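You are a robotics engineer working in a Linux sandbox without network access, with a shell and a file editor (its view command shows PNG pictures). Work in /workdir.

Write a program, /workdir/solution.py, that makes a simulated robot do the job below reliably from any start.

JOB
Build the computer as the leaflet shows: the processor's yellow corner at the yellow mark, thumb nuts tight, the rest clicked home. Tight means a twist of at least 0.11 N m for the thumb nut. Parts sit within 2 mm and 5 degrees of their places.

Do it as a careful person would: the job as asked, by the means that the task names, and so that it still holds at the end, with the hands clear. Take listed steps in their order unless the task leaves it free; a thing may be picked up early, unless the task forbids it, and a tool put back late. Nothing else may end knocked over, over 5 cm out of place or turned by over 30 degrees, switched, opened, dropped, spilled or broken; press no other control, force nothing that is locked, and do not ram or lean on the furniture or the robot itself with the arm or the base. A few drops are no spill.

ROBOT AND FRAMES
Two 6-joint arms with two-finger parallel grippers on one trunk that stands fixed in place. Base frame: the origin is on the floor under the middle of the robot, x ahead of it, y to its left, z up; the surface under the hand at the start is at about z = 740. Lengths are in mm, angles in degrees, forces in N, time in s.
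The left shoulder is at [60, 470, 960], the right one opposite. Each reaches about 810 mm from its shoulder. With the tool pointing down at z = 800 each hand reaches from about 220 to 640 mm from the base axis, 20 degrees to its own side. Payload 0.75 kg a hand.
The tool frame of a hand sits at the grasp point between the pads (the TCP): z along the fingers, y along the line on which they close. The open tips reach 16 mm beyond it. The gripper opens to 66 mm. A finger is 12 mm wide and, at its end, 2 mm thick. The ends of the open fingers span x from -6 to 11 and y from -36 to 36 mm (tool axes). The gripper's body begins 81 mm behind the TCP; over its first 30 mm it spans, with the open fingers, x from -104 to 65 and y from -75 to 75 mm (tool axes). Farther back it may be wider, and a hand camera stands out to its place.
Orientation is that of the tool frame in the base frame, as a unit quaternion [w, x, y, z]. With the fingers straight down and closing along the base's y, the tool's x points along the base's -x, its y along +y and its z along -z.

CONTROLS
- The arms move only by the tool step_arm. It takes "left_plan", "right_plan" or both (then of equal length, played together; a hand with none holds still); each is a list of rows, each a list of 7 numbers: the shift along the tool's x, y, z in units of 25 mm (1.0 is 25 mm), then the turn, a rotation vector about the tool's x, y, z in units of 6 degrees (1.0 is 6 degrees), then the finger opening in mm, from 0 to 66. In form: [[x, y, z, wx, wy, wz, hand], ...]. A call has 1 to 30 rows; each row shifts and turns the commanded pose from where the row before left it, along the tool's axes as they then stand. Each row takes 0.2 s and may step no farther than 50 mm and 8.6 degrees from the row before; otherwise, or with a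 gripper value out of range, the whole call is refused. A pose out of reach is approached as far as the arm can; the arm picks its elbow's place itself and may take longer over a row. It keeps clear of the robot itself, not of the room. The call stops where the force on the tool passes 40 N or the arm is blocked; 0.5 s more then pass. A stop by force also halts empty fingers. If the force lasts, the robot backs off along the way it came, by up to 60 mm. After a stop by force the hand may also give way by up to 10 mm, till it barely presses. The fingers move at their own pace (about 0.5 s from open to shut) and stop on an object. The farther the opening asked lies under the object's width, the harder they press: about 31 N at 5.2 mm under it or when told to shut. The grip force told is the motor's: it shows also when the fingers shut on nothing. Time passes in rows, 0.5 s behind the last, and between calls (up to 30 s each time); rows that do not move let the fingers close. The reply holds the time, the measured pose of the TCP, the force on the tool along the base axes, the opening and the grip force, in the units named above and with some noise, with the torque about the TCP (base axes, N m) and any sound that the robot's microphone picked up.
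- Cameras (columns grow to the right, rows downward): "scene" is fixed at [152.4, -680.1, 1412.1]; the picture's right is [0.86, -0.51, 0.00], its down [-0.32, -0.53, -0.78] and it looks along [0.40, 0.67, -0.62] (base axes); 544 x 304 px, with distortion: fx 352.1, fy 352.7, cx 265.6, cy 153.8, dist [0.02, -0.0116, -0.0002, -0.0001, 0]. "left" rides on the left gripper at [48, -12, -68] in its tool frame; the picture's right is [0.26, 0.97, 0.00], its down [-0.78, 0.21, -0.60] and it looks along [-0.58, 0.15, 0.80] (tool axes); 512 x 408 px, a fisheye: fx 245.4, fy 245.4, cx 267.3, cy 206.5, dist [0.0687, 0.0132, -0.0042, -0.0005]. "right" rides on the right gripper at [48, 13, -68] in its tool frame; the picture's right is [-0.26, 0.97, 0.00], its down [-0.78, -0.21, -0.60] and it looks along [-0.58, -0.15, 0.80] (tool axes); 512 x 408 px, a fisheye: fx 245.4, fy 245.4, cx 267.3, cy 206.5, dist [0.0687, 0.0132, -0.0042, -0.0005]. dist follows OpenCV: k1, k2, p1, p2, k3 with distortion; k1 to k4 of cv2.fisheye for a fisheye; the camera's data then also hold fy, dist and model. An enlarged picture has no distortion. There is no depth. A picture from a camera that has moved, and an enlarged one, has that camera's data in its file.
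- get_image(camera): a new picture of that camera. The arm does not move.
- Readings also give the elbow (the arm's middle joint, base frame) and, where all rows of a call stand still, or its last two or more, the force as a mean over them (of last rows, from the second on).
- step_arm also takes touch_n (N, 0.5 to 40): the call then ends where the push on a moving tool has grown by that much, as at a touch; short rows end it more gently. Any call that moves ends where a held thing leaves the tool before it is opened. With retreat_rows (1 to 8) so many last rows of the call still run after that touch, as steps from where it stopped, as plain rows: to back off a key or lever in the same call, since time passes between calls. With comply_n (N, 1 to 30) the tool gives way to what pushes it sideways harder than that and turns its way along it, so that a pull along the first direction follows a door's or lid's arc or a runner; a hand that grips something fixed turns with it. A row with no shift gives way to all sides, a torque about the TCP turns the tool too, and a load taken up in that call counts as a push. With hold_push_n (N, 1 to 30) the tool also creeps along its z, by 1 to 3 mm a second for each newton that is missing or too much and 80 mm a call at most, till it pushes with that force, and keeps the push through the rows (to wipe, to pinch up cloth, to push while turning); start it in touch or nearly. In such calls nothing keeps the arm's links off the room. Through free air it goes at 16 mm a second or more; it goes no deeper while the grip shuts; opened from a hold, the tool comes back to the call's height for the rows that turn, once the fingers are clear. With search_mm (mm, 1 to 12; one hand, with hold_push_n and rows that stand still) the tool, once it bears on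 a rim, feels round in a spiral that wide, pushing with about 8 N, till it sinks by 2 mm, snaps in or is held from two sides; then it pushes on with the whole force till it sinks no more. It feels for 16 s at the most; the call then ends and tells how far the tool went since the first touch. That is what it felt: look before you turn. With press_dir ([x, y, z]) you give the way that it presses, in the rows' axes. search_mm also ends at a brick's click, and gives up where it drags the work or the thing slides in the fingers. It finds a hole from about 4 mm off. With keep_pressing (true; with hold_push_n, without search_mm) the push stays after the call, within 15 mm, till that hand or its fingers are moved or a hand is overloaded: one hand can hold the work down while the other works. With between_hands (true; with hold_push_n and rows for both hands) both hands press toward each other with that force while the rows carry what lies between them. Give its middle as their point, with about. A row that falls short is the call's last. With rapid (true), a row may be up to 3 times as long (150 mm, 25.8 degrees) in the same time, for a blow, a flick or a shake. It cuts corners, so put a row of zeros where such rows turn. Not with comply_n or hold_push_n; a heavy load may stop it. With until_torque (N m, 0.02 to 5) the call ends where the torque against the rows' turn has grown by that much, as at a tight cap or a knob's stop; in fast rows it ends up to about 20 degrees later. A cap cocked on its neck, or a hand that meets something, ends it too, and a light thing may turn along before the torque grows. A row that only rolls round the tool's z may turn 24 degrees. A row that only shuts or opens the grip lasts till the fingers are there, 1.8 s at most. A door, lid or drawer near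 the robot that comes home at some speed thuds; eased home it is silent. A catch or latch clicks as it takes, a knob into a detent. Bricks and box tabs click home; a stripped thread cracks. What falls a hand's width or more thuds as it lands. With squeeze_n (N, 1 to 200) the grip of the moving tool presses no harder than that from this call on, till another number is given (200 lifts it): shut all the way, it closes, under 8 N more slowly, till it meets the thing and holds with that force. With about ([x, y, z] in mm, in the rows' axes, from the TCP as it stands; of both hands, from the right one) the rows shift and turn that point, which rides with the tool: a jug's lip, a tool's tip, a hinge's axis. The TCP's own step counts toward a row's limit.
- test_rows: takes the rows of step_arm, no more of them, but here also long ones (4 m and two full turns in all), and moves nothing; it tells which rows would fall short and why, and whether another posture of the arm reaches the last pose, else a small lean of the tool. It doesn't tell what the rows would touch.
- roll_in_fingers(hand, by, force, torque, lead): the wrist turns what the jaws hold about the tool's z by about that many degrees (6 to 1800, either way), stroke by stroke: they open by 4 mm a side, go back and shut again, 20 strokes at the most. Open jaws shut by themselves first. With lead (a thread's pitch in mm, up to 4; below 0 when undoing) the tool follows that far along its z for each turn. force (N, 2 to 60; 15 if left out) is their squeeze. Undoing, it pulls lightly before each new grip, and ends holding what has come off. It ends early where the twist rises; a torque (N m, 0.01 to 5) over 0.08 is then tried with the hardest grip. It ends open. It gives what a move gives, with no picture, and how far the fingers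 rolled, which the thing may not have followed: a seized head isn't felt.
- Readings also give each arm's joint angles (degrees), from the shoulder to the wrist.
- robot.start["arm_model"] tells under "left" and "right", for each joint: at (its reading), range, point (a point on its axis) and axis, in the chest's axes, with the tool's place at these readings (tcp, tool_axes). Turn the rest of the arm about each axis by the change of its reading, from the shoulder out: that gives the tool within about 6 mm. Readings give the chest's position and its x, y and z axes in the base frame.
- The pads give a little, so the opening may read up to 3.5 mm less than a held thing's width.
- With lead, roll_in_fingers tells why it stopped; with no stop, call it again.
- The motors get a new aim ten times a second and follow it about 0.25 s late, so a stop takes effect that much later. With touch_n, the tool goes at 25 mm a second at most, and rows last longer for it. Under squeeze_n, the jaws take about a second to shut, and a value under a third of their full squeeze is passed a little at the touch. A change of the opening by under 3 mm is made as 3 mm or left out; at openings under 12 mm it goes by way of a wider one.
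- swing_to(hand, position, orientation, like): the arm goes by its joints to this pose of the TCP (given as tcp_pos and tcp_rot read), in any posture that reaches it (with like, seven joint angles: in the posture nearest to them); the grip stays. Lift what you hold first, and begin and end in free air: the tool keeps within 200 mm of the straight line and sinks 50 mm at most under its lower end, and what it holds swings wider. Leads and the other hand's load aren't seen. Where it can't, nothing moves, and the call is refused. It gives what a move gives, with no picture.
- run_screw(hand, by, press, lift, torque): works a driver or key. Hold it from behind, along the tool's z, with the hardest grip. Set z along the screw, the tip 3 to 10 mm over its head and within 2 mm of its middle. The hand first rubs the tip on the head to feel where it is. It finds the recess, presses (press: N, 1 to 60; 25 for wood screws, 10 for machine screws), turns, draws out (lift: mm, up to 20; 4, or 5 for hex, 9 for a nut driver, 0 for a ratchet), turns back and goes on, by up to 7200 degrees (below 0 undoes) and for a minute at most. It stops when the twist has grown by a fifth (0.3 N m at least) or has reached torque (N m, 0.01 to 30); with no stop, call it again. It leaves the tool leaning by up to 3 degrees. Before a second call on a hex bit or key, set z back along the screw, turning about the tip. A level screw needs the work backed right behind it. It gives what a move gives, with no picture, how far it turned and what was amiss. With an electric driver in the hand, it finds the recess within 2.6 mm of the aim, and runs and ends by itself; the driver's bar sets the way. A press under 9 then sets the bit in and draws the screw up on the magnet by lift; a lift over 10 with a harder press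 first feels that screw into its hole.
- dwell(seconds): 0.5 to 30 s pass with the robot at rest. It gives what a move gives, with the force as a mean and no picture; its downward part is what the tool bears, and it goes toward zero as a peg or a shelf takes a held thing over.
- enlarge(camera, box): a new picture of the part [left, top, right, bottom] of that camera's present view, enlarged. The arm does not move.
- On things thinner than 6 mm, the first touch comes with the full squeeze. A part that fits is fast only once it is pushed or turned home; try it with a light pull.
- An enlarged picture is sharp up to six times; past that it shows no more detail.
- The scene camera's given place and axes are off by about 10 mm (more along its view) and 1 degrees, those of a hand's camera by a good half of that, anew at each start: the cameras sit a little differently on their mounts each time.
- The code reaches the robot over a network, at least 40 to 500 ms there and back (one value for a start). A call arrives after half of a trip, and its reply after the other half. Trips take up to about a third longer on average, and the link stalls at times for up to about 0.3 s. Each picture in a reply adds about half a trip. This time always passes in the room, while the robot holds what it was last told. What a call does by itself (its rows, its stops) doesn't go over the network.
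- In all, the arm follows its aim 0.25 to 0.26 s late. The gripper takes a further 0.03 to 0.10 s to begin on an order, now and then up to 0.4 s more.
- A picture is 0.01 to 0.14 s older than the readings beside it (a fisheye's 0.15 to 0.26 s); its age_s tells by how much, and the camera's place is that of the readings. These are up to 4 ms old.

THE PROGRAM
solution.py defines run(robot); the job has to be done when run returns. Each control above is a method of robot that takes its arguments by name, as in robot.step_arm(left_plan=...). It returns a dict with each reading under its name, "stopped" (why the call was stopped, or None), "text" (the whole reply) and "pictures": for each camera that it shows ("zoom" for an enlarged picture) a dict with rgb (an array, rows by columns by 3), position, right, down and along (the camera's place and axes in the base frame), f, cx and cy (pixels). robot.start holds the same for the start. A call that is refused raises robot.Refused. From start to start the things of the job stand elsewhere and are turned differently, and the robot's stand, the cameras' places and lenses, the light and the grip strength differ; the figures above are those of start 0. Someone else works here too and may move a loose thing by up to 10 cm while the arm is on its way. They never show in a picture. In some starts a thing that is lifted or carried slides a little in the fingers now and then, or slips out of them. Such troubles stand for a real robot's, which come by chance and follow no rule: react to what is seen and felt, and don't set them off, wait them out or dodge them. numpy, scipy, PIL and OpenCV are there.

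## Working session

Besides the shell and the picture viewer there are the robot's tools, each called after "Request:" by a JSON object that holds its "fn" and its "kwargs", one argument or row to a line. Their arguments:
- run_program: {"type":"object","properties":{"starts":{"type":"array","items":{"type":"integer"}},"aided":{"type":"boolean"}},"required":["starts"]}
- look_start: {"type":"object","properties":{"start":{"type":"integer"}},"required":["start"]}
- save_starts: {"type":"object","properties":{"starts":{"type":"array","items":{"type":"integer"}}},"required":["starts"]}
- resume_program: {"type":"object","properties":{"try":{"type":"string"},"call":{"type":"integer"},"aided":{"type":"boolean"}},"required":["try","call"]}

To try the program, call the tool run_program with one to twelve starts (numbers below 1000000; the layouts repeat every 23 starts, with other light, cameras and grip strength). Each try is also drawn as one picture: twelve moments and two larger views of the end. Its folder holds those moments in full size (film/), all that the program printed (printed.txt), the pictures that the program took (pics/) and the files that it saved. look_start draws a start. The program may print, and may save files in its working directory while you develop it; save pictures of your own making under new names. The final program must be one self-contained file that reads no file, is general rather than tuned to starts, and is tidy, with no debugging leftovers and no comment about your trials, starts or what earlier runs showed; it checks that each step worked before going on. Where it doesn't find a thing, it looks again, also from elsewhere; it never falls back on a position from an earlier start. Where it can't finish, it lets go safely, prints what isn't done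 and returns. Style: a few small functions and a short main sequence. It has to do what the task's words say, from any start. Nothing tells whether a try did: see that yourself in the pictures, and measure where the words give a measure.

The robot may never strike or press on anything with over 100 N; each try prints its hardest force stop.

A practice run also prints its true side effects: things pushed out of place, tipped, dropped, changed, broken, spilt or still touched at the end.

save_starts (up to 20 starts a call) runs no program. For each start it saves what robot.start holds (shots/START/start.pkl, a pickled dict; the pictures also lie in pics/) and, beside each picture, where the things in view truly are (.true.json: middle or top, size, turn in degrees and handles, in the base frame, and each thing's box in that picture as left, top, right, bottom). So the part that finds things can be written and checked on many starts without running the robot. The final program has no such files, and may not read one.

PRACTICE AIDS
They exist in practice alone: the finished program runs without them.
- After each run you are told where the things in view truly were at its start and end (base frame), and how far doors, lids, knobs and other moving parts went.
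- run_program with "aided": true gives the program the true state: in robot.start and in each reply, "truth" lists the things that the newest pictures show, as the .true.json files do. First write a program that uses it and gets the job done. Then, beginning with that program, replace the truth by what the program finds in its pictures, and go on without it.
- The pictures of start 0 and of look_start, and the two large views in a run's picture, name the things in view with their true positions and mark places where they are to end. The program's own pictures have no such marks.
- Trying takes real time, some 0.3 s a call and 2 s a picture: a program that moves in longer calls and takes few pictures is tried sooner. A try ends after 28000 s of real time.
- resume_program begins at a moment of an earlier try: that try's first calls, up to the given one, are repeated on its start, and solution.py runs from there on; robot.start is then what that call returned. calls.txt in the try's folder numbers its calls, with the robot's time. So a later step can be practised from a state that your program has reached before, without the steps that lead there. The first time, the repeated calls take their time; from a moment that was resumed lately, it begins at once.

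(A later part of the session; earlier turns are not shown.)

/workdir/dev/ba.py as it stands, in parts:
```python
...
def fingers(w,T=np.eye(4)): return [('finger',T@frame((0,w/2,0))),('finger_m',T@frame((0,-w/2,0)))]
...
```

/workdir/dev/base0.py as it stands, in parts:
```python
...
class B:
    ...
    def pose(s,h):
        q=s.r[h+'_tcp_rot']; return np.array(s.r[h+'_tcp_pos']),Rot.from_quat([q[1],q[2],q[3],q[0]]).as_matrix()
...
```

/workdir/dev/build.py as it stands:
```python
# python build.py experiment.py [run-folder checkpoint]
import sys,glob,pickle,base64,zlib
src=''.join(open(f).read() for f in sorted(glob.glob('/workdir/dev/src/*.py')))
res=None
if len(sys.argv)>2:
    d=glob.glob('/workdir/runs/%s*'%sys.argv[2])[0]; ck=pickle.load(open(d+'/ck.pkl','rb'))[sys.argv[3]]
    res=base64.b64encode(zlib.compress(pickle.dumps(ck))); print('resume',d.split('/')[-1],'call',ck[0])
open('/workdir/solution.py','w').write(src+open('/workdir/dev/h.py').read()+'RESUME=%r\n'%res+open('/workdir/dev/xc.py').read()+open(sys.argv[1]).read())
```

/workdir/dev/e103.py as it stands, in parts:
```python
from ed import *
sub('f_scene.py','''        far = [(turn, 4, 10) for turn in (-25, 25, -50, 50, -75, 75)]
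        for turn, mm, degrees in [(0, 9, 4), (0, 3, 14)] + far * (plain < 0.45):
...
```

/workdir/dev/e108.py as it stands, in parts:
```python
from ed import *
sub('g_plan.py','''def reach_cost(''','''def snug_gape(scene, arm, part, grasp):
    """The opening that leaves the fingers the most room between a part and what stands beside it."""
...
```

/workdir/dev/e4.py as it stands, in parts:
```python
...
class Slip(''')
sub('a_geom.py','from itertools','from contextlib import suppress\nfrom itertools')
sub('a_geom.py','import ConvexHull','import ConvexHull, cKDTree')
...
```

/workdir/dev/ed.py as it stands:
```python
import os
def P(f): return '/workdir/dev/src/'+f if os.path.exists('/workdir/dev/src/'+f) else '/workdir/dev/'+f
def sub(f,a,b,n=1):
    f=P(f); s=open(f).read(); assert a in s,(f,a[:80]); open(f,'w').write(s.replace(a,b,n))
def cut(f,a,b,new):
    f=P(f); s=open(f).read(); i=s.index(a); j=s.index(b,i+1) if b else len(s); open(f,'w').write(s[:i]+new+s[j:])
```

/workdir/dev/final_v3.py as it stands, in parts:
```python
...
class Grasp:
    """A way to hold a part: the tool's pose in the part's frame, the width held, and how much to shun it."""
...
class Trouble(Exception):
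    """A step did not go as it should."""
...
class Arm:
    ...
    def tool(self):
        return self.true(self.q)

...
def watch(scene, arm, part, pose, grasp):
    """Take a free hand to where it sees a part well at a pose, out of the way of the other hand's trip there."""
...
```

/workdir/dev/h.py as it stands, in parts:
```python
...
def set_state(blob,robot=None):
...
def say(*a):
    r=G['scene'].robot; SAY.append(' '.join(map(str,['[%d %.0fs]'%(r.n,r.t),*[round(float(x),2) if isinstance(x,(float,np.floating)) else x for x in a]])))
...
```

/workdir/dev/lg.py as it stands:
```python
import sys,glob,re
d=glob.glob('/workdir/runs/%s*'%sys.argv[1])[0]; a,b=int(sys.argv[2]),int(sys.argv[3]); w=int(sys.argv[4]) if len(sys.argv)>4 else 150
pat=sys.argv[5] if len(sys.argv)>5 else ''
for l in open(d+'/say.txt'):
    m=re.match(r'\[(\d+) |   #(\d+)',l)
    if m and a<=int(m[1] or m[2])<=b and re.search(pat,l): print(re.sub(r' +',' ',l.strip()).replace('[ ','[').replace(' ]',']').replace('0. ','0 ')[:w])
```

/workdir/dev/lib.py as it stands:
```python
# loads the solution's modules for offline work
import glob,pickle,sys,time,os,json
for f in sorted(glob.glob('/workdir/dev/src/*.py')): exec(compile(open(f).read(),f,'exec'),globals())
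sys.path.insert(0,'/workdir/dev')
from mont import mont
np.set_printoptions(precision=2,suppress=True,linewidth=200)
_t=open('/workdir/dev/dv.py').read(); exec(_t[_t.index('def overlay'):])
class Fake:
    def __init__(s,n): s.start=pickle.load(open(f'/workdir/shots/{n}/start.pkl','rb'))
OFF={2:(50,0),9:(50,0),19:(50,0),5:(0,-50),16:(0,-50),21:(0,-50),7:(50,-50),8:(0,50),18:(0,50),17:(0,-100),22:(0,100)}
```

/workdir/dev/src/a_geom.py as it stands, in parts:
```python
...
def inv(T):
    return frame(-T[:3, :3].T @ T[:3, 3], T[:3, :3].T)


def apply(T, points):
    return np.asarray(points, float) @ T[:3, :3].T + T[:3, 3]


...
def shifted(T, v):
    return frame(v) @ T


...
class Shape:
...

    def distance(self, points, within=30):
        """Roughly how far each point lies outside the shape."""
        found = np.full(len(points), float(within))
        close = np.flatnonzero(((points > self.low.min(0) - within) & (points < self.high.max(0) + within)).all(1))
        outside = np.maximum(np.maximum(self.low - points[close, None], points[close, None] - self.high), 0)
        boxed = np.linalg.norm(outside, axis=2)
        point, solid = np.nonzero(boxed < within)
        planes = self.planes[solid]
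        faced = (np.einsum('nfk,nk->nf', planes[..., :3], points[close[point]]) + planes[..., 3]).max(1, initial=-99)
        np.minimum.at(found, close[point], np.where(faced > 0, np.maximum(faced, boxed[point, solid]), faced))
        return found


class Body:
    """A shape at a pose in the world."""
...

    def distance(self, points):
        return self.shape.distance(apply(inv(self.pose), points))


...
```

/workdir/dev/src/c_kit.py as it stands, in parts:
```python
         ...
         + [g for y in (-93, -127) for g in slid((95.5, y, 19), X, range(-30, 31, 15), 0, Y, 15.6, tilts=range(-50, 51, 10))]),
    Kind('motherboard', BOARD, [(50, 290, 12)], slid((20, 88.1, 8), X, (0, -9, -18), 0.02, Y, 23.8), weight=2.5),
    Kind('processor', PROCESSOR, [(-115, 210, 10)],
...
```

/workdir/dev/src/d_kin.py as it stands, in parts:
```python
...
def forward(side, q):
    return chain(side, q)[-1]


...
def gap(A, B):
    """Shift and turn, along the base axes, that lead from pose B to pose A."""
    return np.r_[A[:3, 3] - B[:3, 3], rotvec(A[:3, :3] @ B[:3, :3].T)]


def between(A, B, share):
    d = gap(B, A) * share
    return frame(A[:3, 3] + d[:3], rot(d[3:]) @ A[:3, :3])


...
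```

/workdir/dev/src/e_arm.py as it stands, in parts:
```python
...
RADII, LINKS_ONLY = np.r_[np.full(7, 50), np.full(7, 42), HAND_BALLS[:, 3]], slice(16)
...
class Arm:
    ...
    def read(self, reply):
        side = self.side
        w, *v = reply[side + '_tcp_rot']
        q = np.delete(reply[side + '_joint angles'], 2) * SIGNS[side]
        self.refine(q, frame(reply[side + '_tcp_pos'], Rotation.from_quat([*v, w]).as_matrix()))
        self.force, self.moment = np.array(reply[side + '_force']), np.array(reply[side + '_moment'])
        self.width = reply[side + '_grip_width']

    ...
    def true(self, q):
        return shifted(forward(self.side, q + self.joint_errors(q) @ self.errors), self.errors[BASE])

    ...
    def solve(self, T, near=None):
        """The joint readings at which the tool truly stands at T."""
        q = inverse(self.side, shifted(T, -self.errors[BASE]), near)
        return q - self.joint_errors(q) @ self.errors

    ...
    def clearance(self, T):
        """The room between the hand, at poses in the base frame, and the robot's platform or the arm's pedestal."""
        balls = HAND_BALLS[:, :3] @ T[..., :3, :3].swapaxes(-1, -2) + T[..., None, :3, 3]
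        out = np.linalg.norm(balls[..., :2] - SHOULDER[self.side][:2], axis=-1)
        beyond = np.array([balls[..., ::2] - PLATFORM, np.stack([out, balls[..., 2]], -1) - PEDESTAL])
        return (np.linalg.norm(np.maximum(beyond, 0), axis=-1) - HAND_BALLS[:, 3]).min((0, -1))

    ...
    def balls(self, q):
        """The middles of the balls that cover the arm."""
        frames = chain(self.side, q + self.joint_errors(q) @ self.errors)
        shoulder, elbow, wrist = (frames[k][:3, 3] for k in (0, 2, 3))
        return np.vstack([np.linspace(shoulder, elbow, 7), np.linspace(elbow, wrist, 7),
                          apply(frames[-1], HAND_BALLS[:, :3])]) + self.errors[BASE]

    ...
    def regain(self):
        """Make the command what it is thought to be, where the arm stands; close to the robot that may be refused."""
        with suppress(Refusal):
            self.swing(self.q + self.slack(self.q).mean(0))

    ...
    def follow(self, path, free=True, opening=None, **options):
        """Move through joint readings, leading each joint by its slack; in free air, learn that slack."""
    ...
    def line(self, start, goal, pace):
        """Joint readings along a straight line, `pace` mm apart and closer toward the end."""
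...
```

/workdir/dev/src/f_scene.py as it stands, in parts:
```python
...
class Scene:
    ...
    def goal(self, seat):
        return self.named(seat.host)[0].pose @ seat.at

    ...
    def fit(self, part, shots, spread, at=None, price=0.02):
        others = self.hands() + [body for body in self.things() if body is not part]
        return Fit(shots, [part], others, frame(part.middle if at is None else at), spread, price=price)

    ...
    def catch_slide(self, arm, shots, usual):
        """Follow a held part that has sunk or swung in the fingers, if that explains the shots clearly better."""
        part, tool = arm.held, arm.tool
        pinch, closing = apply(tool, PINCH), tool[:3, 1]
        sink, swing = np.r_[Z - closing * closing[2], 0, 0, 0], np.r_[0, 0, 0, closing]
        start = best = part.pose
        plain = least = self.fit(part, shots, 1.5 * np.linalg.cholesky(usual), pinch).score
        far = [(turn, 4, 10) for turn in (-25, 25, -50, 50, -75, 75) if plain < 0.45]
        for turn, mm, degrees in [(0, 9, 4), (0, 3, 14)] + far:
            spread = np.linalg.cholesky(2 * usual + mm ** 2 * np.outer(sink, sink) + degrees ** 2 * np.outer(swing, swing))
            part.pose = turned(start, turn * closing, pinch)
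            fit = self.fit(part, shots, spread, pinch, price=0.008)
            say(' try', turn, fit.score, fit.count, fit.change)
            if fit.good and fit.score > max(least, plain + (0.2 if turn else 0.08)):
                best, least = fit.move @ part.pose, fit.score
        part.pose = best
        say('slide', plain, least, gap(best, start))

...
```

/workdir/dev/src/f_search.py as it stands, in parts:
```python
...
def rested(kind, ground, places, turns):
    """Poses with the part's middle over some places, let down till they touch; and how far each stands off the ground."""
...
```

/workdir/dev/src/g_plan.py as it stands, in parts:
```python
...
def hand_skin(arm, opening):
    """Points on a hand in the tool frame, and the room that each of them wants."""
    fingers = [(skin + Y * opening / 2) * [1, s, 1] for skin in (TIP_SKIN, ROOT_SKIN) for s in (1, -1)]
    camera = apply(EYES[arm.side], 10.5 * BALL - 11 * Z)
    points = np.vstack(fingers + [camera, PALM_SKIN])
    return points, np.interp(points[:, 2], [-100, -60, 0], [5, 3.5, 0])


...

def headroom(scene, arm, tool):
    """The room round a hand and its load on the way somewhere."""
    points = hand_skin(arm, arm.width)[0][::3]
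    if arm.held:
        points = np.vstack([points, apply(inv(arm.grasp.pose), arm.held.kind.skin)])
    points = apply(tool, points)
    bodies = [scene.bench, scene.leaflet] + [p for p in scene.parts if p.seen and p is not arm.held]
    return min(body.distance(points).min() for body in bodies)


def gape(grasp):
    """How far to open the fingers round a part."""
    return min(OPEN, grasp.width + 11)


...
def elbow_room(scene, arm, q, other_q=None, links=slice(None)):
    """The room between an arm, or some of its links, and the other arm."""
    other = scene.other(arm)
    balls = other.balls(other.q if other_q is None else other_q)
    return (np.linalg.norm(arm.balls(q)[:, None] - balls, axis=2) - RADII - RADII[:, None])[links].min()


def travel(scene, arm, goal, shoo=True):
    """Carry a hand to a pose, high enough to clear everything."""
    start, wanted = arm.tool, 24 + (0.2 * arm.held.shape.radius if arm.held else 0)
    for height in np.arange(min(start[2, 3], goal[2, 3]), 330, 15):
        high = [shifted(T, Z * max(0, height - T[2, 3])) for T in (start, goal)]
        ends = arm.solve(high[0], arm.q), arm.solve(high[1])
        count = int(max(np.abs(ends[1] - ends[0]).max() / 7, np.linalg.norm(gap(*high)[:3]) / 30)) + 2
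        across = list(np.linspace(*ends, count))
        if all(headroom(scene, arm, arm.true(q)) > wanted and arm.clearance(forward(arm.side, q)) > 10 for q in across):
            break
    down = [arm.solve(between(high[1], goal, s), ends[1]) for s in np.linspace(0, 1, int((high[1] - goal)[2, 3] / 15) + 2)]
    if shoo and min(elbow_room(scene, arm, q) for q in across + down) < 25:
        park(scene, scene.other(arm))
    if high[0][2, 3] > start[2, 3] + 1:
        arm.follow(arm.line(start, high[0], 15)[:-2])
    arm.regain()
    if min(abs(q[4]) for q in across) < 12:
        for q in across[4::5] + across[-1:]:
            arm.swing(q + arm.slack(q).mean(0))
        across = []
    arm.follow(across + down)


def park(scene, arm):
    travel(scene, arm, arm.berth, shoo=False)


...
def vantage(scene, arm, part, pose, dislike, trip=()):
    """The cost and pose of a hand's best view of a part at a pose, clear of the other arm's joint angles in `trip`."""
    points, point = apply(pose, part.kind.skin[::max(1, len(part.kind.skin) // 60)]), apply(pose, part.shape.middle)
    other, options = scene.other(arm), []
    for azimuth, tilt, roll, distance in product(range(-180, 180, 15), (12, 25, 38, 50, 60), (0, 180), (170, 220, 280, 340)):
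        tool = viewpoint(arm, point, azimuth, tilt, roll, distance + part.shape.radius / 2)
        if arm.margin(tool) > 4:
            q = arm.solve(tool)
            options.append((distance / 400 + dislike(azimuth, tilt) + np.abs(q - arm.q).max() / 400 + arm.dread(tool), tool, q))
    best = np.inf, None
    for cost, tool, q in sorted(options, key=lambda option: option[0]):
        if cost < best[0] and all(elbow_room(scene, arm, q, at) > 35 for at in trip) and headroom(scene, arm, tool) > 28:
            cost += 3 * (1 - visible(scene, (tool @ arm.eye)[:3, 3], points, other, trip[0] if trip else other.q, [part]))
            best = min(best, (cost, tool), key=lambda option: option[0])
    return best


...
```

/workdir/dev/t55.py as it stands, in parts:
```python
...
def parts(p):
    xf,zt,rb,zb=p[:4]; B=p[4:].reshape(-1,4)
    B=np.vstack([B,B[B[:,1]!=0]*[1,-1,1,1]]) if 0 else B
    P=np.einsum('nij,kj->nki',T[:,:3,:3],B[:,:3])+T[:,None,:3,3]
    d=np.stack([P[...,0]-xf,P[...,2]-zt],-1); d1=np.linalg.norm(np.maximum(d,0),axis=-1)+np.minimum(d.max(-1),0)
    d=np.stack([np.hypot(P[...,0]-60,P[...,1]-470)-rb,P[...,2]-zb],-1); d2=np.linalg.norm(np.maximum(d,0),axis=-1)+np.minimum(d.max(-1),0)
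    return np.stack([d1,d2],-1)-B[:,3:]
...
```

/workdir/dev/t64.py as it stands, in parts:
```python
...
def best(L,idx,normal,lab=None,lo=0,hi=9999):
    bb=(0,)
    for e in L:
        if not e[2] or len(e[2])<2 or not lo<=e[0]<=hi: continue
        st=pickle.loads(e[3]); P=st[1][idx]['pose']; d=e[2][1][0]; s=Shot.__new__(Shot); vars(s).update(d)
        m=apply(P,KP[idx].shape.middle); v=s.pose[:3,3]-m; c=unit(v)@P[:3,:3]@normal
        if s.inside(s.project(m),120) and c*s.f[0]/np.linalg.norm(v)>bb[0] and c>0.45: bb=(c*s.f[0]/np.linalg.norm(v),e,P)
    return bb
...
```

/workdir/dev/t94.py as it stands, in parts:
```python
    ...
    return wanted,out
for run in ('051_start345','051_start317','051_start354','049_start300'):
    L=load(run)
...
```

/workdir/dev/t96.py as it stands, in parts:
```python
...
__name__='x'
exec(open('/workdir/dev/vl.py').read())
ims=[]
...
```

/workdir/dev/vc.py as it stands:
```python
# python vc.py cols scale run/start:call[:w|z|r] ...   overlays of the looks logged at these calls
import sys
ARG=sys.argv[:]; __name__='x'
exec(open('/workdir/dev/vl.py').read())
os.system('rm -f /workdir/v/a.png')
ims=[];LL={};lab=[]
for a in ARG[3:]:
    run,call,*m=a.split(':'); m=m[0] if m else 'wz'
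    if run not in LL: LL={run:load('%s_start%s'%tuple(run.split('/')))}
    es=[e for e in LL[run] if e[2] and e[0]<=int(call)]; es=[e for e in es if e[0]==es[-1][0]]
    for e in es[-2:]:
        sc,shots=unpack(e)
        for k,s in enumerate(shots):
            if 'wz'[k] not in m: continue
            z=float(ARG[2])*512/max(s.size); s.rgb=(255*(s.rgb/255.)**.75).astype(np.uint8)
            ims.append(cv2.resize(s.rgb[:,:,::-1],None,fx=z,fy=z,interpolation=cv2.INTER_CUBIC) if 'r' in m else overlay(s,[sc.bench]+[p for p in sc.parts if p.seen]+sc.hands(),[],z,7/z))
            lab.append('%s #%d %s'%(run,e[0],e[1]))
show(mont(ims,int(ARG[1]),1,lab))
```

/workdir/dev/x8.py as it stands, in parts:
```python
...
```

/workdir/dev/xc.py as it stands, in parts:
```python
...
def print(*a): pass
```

View /workdir/v/a.png

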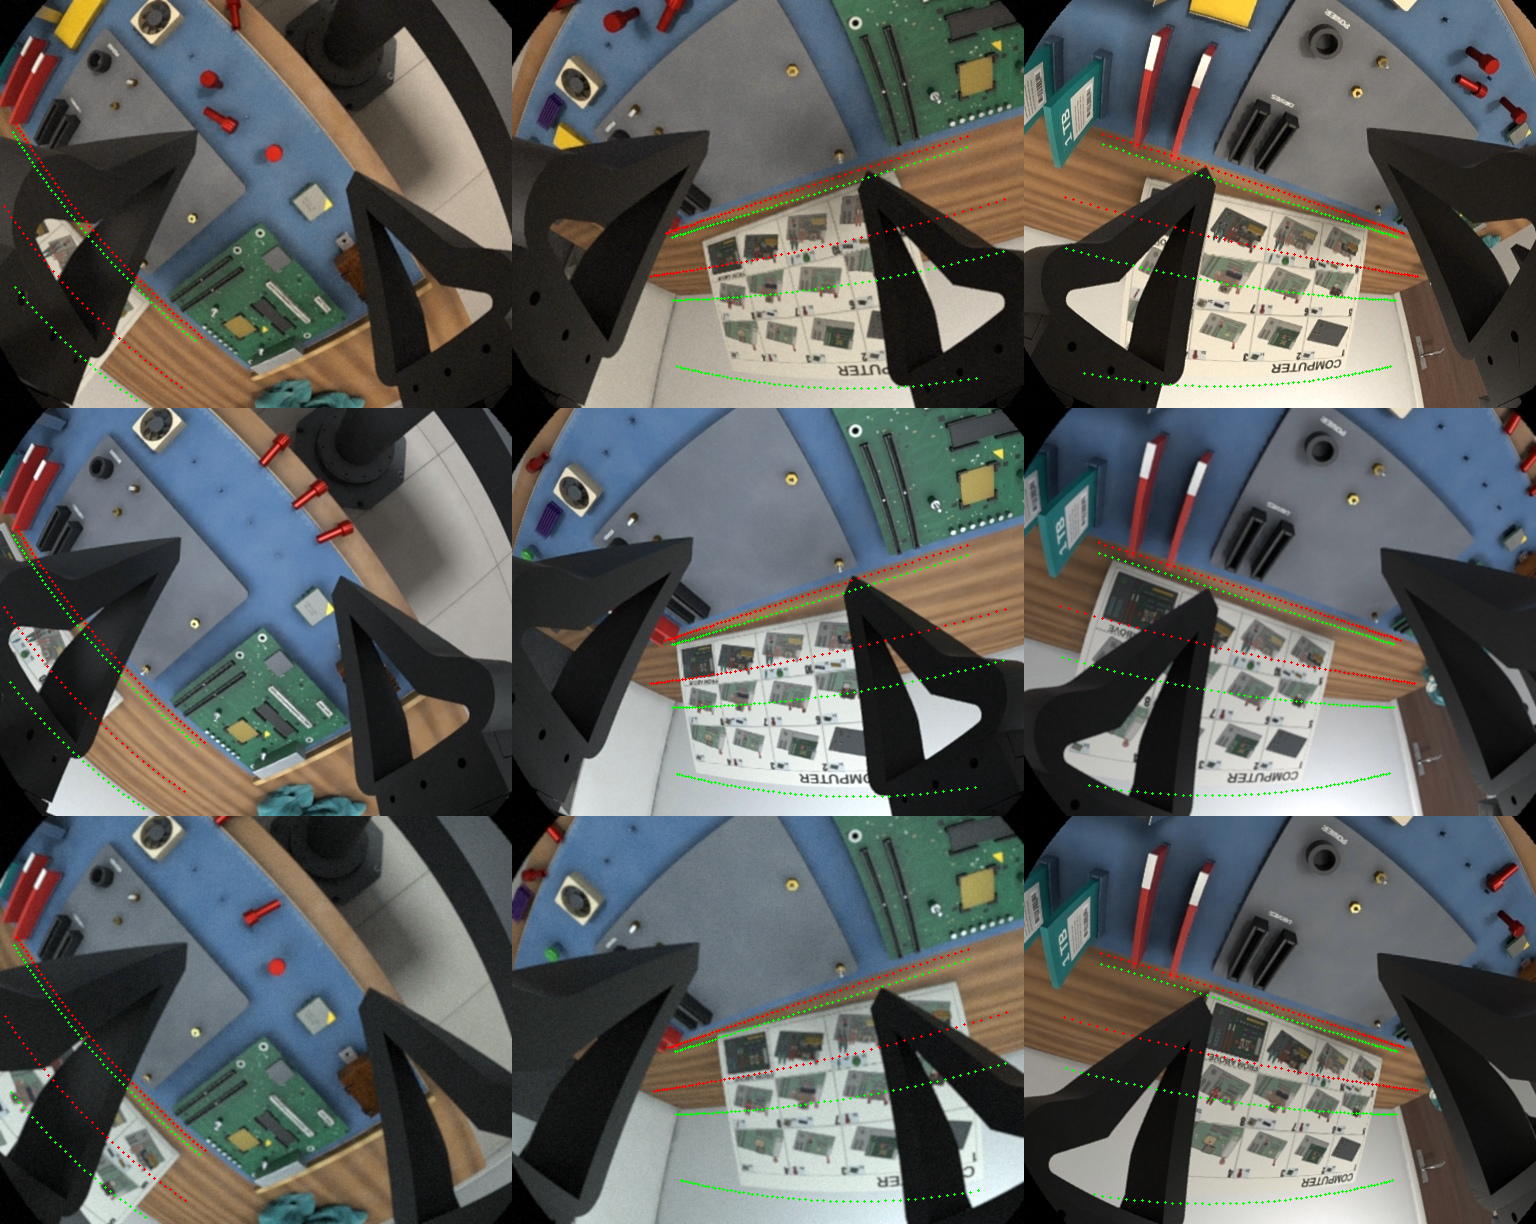

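```bash
cd /workdir/dev; cat > e111.py <<'EOF'
from ed import *
sub('a_geom.py',"""    def distance(self, points):
        return self.shape.distance(apply(inv(self.pose), points))""","""    def distance(self, points, within=30):
        return self.shape.distance(apply(inv(self.pose), points), within)""")
cut('g_plan.py',"def headroom(scene, arm, tool):","def gape(grasp):",'''def headroom(scene, arm, tool):
    """The room round a hand and its load on the way somewhere, less what the load needs to swing in the fingers."""
    points, swing = hand_skin(arm, arm.width)[0][::3], 0
    if arm.held:
        points, swing = np.vstack([points, apply(inv(arm.grasp.pose), arm.held.kind.skin)]), 0.2 * arm.held.shape.radius
    points, bodies = apply(tool, points), [scene.bench] + [p for p in scene.parts if p.seen and p is not arm.held]
    return min(scene.leaflet.distance(points).min() + 3 + swing / 2, *(body.distance(points, 30 + swing).min() - swing for body in bodies))


''')
cut('g_plan.py',"def travel(scene, arm, goal, shoo=True):","    arm.regain()\n    if min(abs",'''def crowded(scene, arm, q):
    """Whether the other arm is in the way of an arm or its load."""
    other = scene.other(arm)
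    load = apply(arm.true(q) @ inv(arm.grasp.pose), arm.held.kind.skin) if arm.held else np.zeros((0, 3))
    return elbow_room(scene, arm, q) < 25 or np.any(np.linalg.norm(load[:, None] - other.balls(other.q), axis=2) < RADII + 10)


def travel(scene, arm, goal, shoo=True):
    """Carry a hand to a pose, just high enough to clear everything."""
    start = arm.tool
    for height in np.arange(min(start[2, 3], goal[2, 3]), 330, 15):
        high = [shifted(T, Z * max(0, height - T[2, 3])) for T in (start, goal)]
        ends = arm.solve(high[0], arm.q), arm.solve(high[1])
        count = int(max(np.abs(ends[1] - ends[0]).max() / 7, np.linalg.norm(gap(*high)[:3]) / 30)) + 2
        across = list(np.linspace(*ends, count))
        if all(headroom(scene, arm, arm.true(q)) > 24 and arm.clearance(forward(arm.side, q)) > 10 for q in across):
            break
    up = arm.line(start, high[0], 15)[:-2] if high[0][2, 3] > start[2, 3] + 1 else []
    down = [arm.solve(between(high[1], goal, s), ends[1]) for s in np.linspace(0, 1, int((high[1] - goal)[2, 3] / 15) + 2)]
    say('travel', arm.side, arm.held and arm.held.kind.name, start[2, 3], height, goal[2, 3])
    if shoo and any(crowded(scene, arm, q) for q in up[2:] + across + down):
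        park(scene, scene.other(arm))
    if up:
        arm.follow(up)
''')
sub('f_scene.py',"""        plain = least = self.fit(part, shots, 1.5 * np.linalg.cholesky(usual), pinch).score
        far = [(turn, 4, 10) for turn in (-25, 25, -50, 50, -75, 75) if plain < 0.45]
""","""        plain = self.fit(part, shots, 1.5 * np.linalg.cholesky(usual), pinch)
        least, far = plain.score, [(turn, 4, 10) for turn in (-25, 25, -50, 50, -75, 75) if plain.score < 0.45]
""")
sub('f_scene.py',"if fit.good and fit.score > max(least, plain + (0.2 if turn else 0.08)):","if fit.good and fit.count > 0.8 * plain.count and fit.score > max(least, plain.score + (0.2 if turn else 0.08)):")
sub('f_scene.py',"say('slide', plain, least,","say('slide', plain.score, plain.count, least,")
EOF
python e111.py; cat > t97.py <<'EOF'
import sys
__name__='x'
exec(open('/workdir/dev/vl.py').read())
def heights(scene,arm,start,goal):
    out=[]
    for height in np.arange(min(start[2, 3], goal[2, 3]), 330, 15):
        high = [shifted(T, Z * max(0, height - T[2, 3])) for T in (start, goal)]
        ends = arm.solve(high[0], arm.solve(start)), arm.solve(high[1])
        count = int(max(np.abs(ends[1] - ends[0]).max() / 7, np.linalg.norm(gap(*high)[:3]) / 30)) + 2
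        across = list(np.linspace(*ends, count))
        h=min(headroom(scene, arm, arm.true(q)) for q in across); c=min(arm.clearance(forward(arm.side, q)) for q in across)
        if h>24 and c>10: break
    down = [arm.solve(between(high[1], goal, s), ends[1]) for s in np.linspace(0, 1, int((high[1] - goal)[2, 3] / 15) + 2)]
    cr=[any(crowded(scene,arm,q) for q in qs) for qs in (across,down)]
    el=min(elbow_room(scene,arm,q) for q in across+down)<25
    return '%d%s%s%s'%(height,'A'*cr[0],'D'*cr[1],'e'*int(el))
for run in sorted(glob.glob('/workdir/runs/049_*')):
    L=load(run.split('/')[-1])
    es=[e for e in L if e[1].startswith('held')]
    seen=set(); row=[]
    for e in es:
        sc=set_state(e[3])
        for arm in sc.arms:
            if arm.held and sc.parts.index(arm.held) not in seen:
                seen.add(sc.parts.index(arm.held))
                start=shifted(arm.held.rested@arm.grasp.pose,25*Z)
                row.append(arm.held.kind.name[:3]+':'+heights(sc,arm,start,arm.tool))
    print(run[-3:],' '.join(row))
EOF
python t97.py
```

```text
300 mot:106 thu:114 thu:130 pro:94 coo:116 thu:142 hea:76 fan:154 mem:151 mem:145 sou:169 gra:194 pow:102 dri:194 dri:238
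301 mot:104 thu:121 thu:126 pro:98 coo:118 thu:134 thu:139 hea:120 fan:75 mem:149 mem:143 sou:167 gra:194 pow:103 dri:178 dri:240
302 mot:105 thu:111 thu:121 pro:96 coo:117 thu:144 thu:127 hea:77 fan:137 mem:150 mem:142 sou:167 gra:197 pow:103 dri:194 dri:240
304 mot:104 thu:115 thu:131 pro:97 coo:115 thu:146 thu:143 hea:106 fan:132 mem:150 mem:142 sou:167 gra:194 pow:102 dri:239 dri:239
306 mot:166AD thu:127 thu:165 pro:56 coo:144 thu:153 thu:143 hea:75 fan:147 mem:151 mem:143 sou:168 gra:194 pow:103 dri:241 dri:241
307 mot:106 thu:120 thu:186 pro:94 coo:130 thu:142 thu:141Ae hea:147 fan:149 mem:148 mem:143 sou:166 gra:193 pow:102 dri:162 dri:239
309 mot:104 thu:115 thu:132Ae pro:94 coo:117 thu:147 thu:143Ae hea:119 fan:75 mem:150 mem:142 sou:167 gra:179 pow:103 dri:163 dri:239
313 mot:91AD thu:114 thu:133 pro:94 coo:133 thu:140Ae thu:141 hea:113 fan:75 mem:149 mem:144 sou:154 gra:194 pow:102 dri:194 dri:238
316 mot:113 thu:96 thu:123 pro:96Ae coo:103 thu:147 thu:158 hea:121 fan:133 mem:150 mem:141 sou:168 gra:194 pow:103 dri:237 dri:239
317 mot:105 thu:110 thu:134 pro:94 coo:131 thu:158 hea:124 fan:134 mem:103 mem:143 sou:167 gra:177 pow:103 dri:237 dri:237
319 mot:107 thu:117 thu:130Ae pro:94 coo:146 thu:142 thu:144 hea:76 fan:152 mem:150 mem:141 sou:207 gra:180 pow:103 dri:194 dri:224
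321 mot:209AD thu:110 thu:130 pro:81 coo:117 thu:166 thu:65 hea:130 fan:136 mem:113 sou:164 gra:176 pow:102 dri:175 dri:222
```

```bash
cd /workdir/dev; cat > t98.py <<'EOF'
import sys
__name__='x'
exec(open('/workdir/dev/vl.py').read())
for run in sorted(glob.glob('/workdir/runs/049_*')+glob.glob('/workdir/runs/051_*')):
    L=load(run.split('/')[-1])
    es=[e for e in L if e[1].startswith('held')]
    seen=set(); row=[]
    for e in es:
        sc=set_state(e[3])
        for arm in sc.arms:
            if arm.held and sc.parts.index(arm.held) not in seen:
                seen.add(sc.parts.index(arm.held)); other=sc.other(arm)
                load_=apply(arm.held.pose,arm.held.kind.skin)
                d=(np.linalg.norm(load_[:, None] - other.balls(other.q), axis=2) - RADII).min()
                if d<60 or arm.held.kind.name=='motherboard': row.append('%s#%d:%d(z %d)'%(arm.held.kind.name[:3],e[0],d,arm.held.pose[2,3]))
    print(run[-3:],' '.join(row))
EOF
python t98.py
```

```text
300 mot#105:1(z 76)
301 mot#99:81(z 52)
302 mot#93:77(z 51)
304 mot#109:75(z 51)
306 mot#95:52(z 69)
307 mot#95:67(z 59)
309 mot#133:109(z 43) thu#1015:59(z 70)
313 mot#102:-7(z 163) thu#655:56(z 67)
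316 mot#187:65(z 58)
317 mot#95:95(z 39)
319 mot#96:36(z 70)
321 mot#95:-18(z 90)
225 mot#170:70(z 54)
317 mot#176:83(z 50)
345 mot#163:-15(z 180)
354 mot#192:84(z 55)
363 mot#170:91(z 47)
367 mot#211:90(z 49)
```

```bash
cd /workdir/dev; cat > e112.py <<'EOF'
from ed import *
cut('g_plan.py',"def crowded(scene, arm, q):","def travel(",'''def load_room(arm, q, part, pose):
    """The room between an arm and a part that the other one carries."""
    return (Body(part.shape, pose).distance(arm.balls(q), 90) - RADII).min()


def crowded(scene, arm, q):
    """Whether the other arm is in the way of an arm or its load."""
    other = scene.other(arm)
    return elbow_room(scene, arm, q) < 25 or arm.held and load_room(other, other.q, arm.held, arm.true(q) @ inv(arm.grasp.pose)) < 10


''')
sub('g_plan.py',"""        if cost < best[0] and all(elbow_room(scene, arm, q, at) > 35 for at in trip) and headroom(scene, arm, tool) > 28:
""","""        if (cost < best[0] and all(elbow_room(scene, arm, q, at) > 35 for at in trip) and headroom(scene, arm, tool) > 28
                and (not trip or load_room(arm, q, part, shifted(pose, 50 * Z)) > 25)):
""")
EOF
python e112.py; python lg.py 049_start321 60 100 200 | grep -v -E "spot|locate| try" | head -30;  python vc.py 2 1 049/321:95:w 049/300:105:w
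```

```text
[62 117s] [-1.47 0.12 -0.74 4.82 0.16 1.98 -0.01 -0.68 -501.54 -85.4 -748.34] 39.99984588493845
[66 123s] [-1.48 0.13 -0.74 4.8 0.17 1.97 0.08 -0.63 -501.68 -85.31 -748.34] 27.977606338666327
[66 123s] found 0.24 [-144.99 77.67 7.29] [0.97 -0.21 0.09]
[66 123s] found 0.22 [-189.65 -118.09 2.11] [-0.6 -0.78 -0.18]
[66 123s] found 0.16 [-201.63 -43.63 -0.34] [-1. -0.08 -0.]
[66 123s] found 0.35 [-199.49 -199.61 -0.9] [0 0 1.]
[66 123s] found 0.36 [-110.45 -213.93 12.97] [-0.02 0.01 1.]
[66 123s] INSTALL motherboard left 0.03 [22.8 88.1 23. 0 180 0.] 0.0 13.457635420889893
[71 163s] build 0.79 [0.15 0.29 -0.19 -0.03 -0.06 0.04] [0.17 0.26 0 0 0 0.03]
[74 165s] gape 11.0
[79 171s] pick look 0.81 [0.36 0.49 -0.54 -0.14 -0.11 -0.11]
[83 175s] pick look 0.83 [0.06 -0.26 -0.44 0.08 0.02 -0.08]
[84 178s] at grasp [-0.6 -0.12 -0.41 0.07 0.14 0.05]
[85 179s] gripped 23.6 [-0.74 -0.4 -0.54 -0.03 0.17 0.03] [0.5 -0.1 3.5]
[95 196s] slide 0.13 0.68 [-2.91 1.12 24.62 -4.38 45.6 -2.16]
[95 196s] sight True [np.False_, np.True_] [0.83 -4.49 71.58 -5.85 44.52 -1.9] [-0.68 0.47 -0.8 4.78 -45.36 1.18]
```

View /workdir/v/a.png

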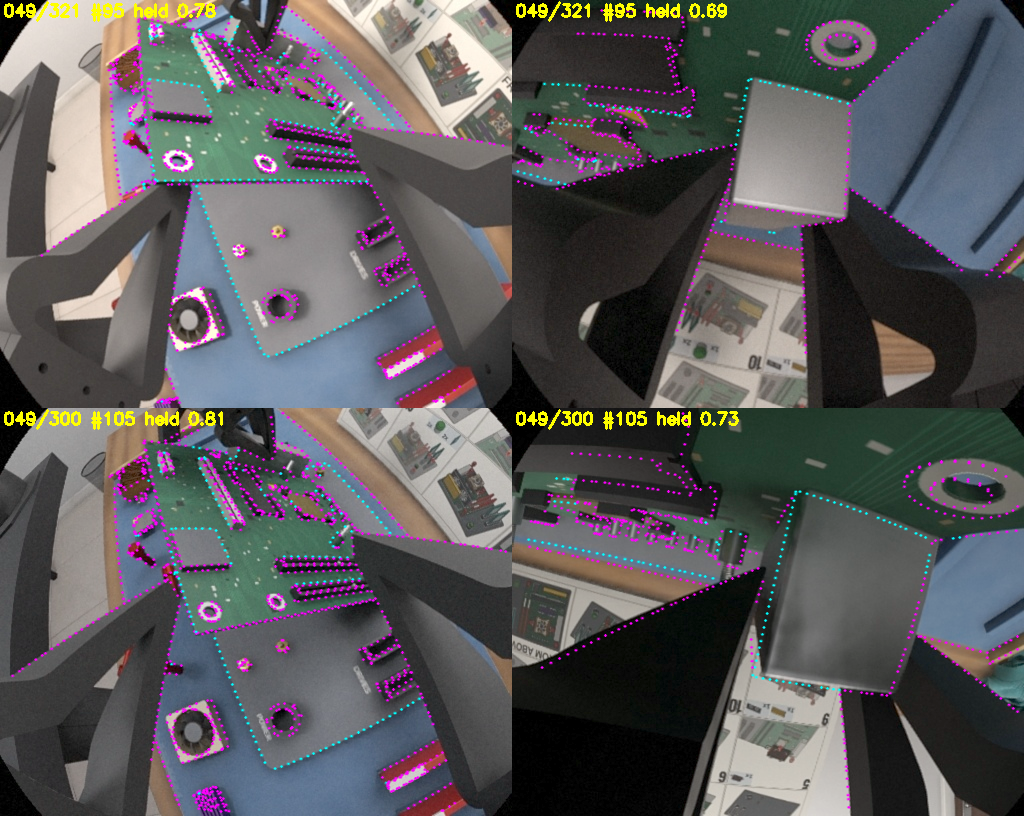

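```bash
cd /workdir/dev; cat > t99.py <<'EOF'
import sys
__name__='x'
exec(open('/workdir/dev/vl.py').read())
def travel(scene,arm,goal,shoo=True): G['post']=goal; raise Trouble('x')
for run in ('049_start321','049_start300','049_start306','049_start316'):
    L=load(run); row=[]
    seen=set()
    for e in [e for e in L if e[1].startswith('held')]:
        sc=set_state(e[3])
        for arm in sc.arms:
            if arm.held and sc.parts.index(arm.held) not in seen:
                part=arm.held; seen.add(sc.parts.index(part)); other=sc.other(arm)
                cr=crowded(sc,arm,arm.q)
                pose=shifted(arm.tool@inv(arm.grasp.meant),-19*Z); part.pose=part.rested; arm.held=None; G['post']=None
                try: watch(sc,other,part,pose,Grasp(arm.grasp.meant,arm.grasp.width))
                except Trouble: pass
                row.append('%s:%s%s'%(part.kind.name[:3],'none' if G['post'] is None else int(np.linalg.norm((G['post']-other.tool)[:3,3])),'C'*bool(cr)))
    print(run,*row)
EOF
python t99.py; python build.py x8.py; python final.py /workdir/dev/final_v3.py | tail -3
```

```text
049_start321 mot:33 thu:8 thu:78 pro:146 coo:12 thu:44 thu:213 hea:9 fan:6 mem:1 sou:291 gra:74 pow:80 dri:2 dri:5
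049_start300 mot:11 thu:2 thu:10 pro:5 coo:13 thu:27 hea:421 fan:6 mem:72 mem:3 sou:5 gra:9 pow:6 dri:7 dri:13
049_start306 mot:26 thu:7 thu:2 pro:258 coo:11 thu:33 thu:91 hea:439 fan:37 mem:55 mem:11 sou:3 gra:71 pow:3 dri:63 dri:11
049_start316 mot:4 thu:8 thu:2 pro:202 coo:430 thu:6 thu:8 hea:134 fan:7 mem:6 mem:3 sou:420 gra:70 pow:7 dri:3 dri:10
unused attrs set()
unused in find_build {'azimuth'}
2374 lines; longest 139
```

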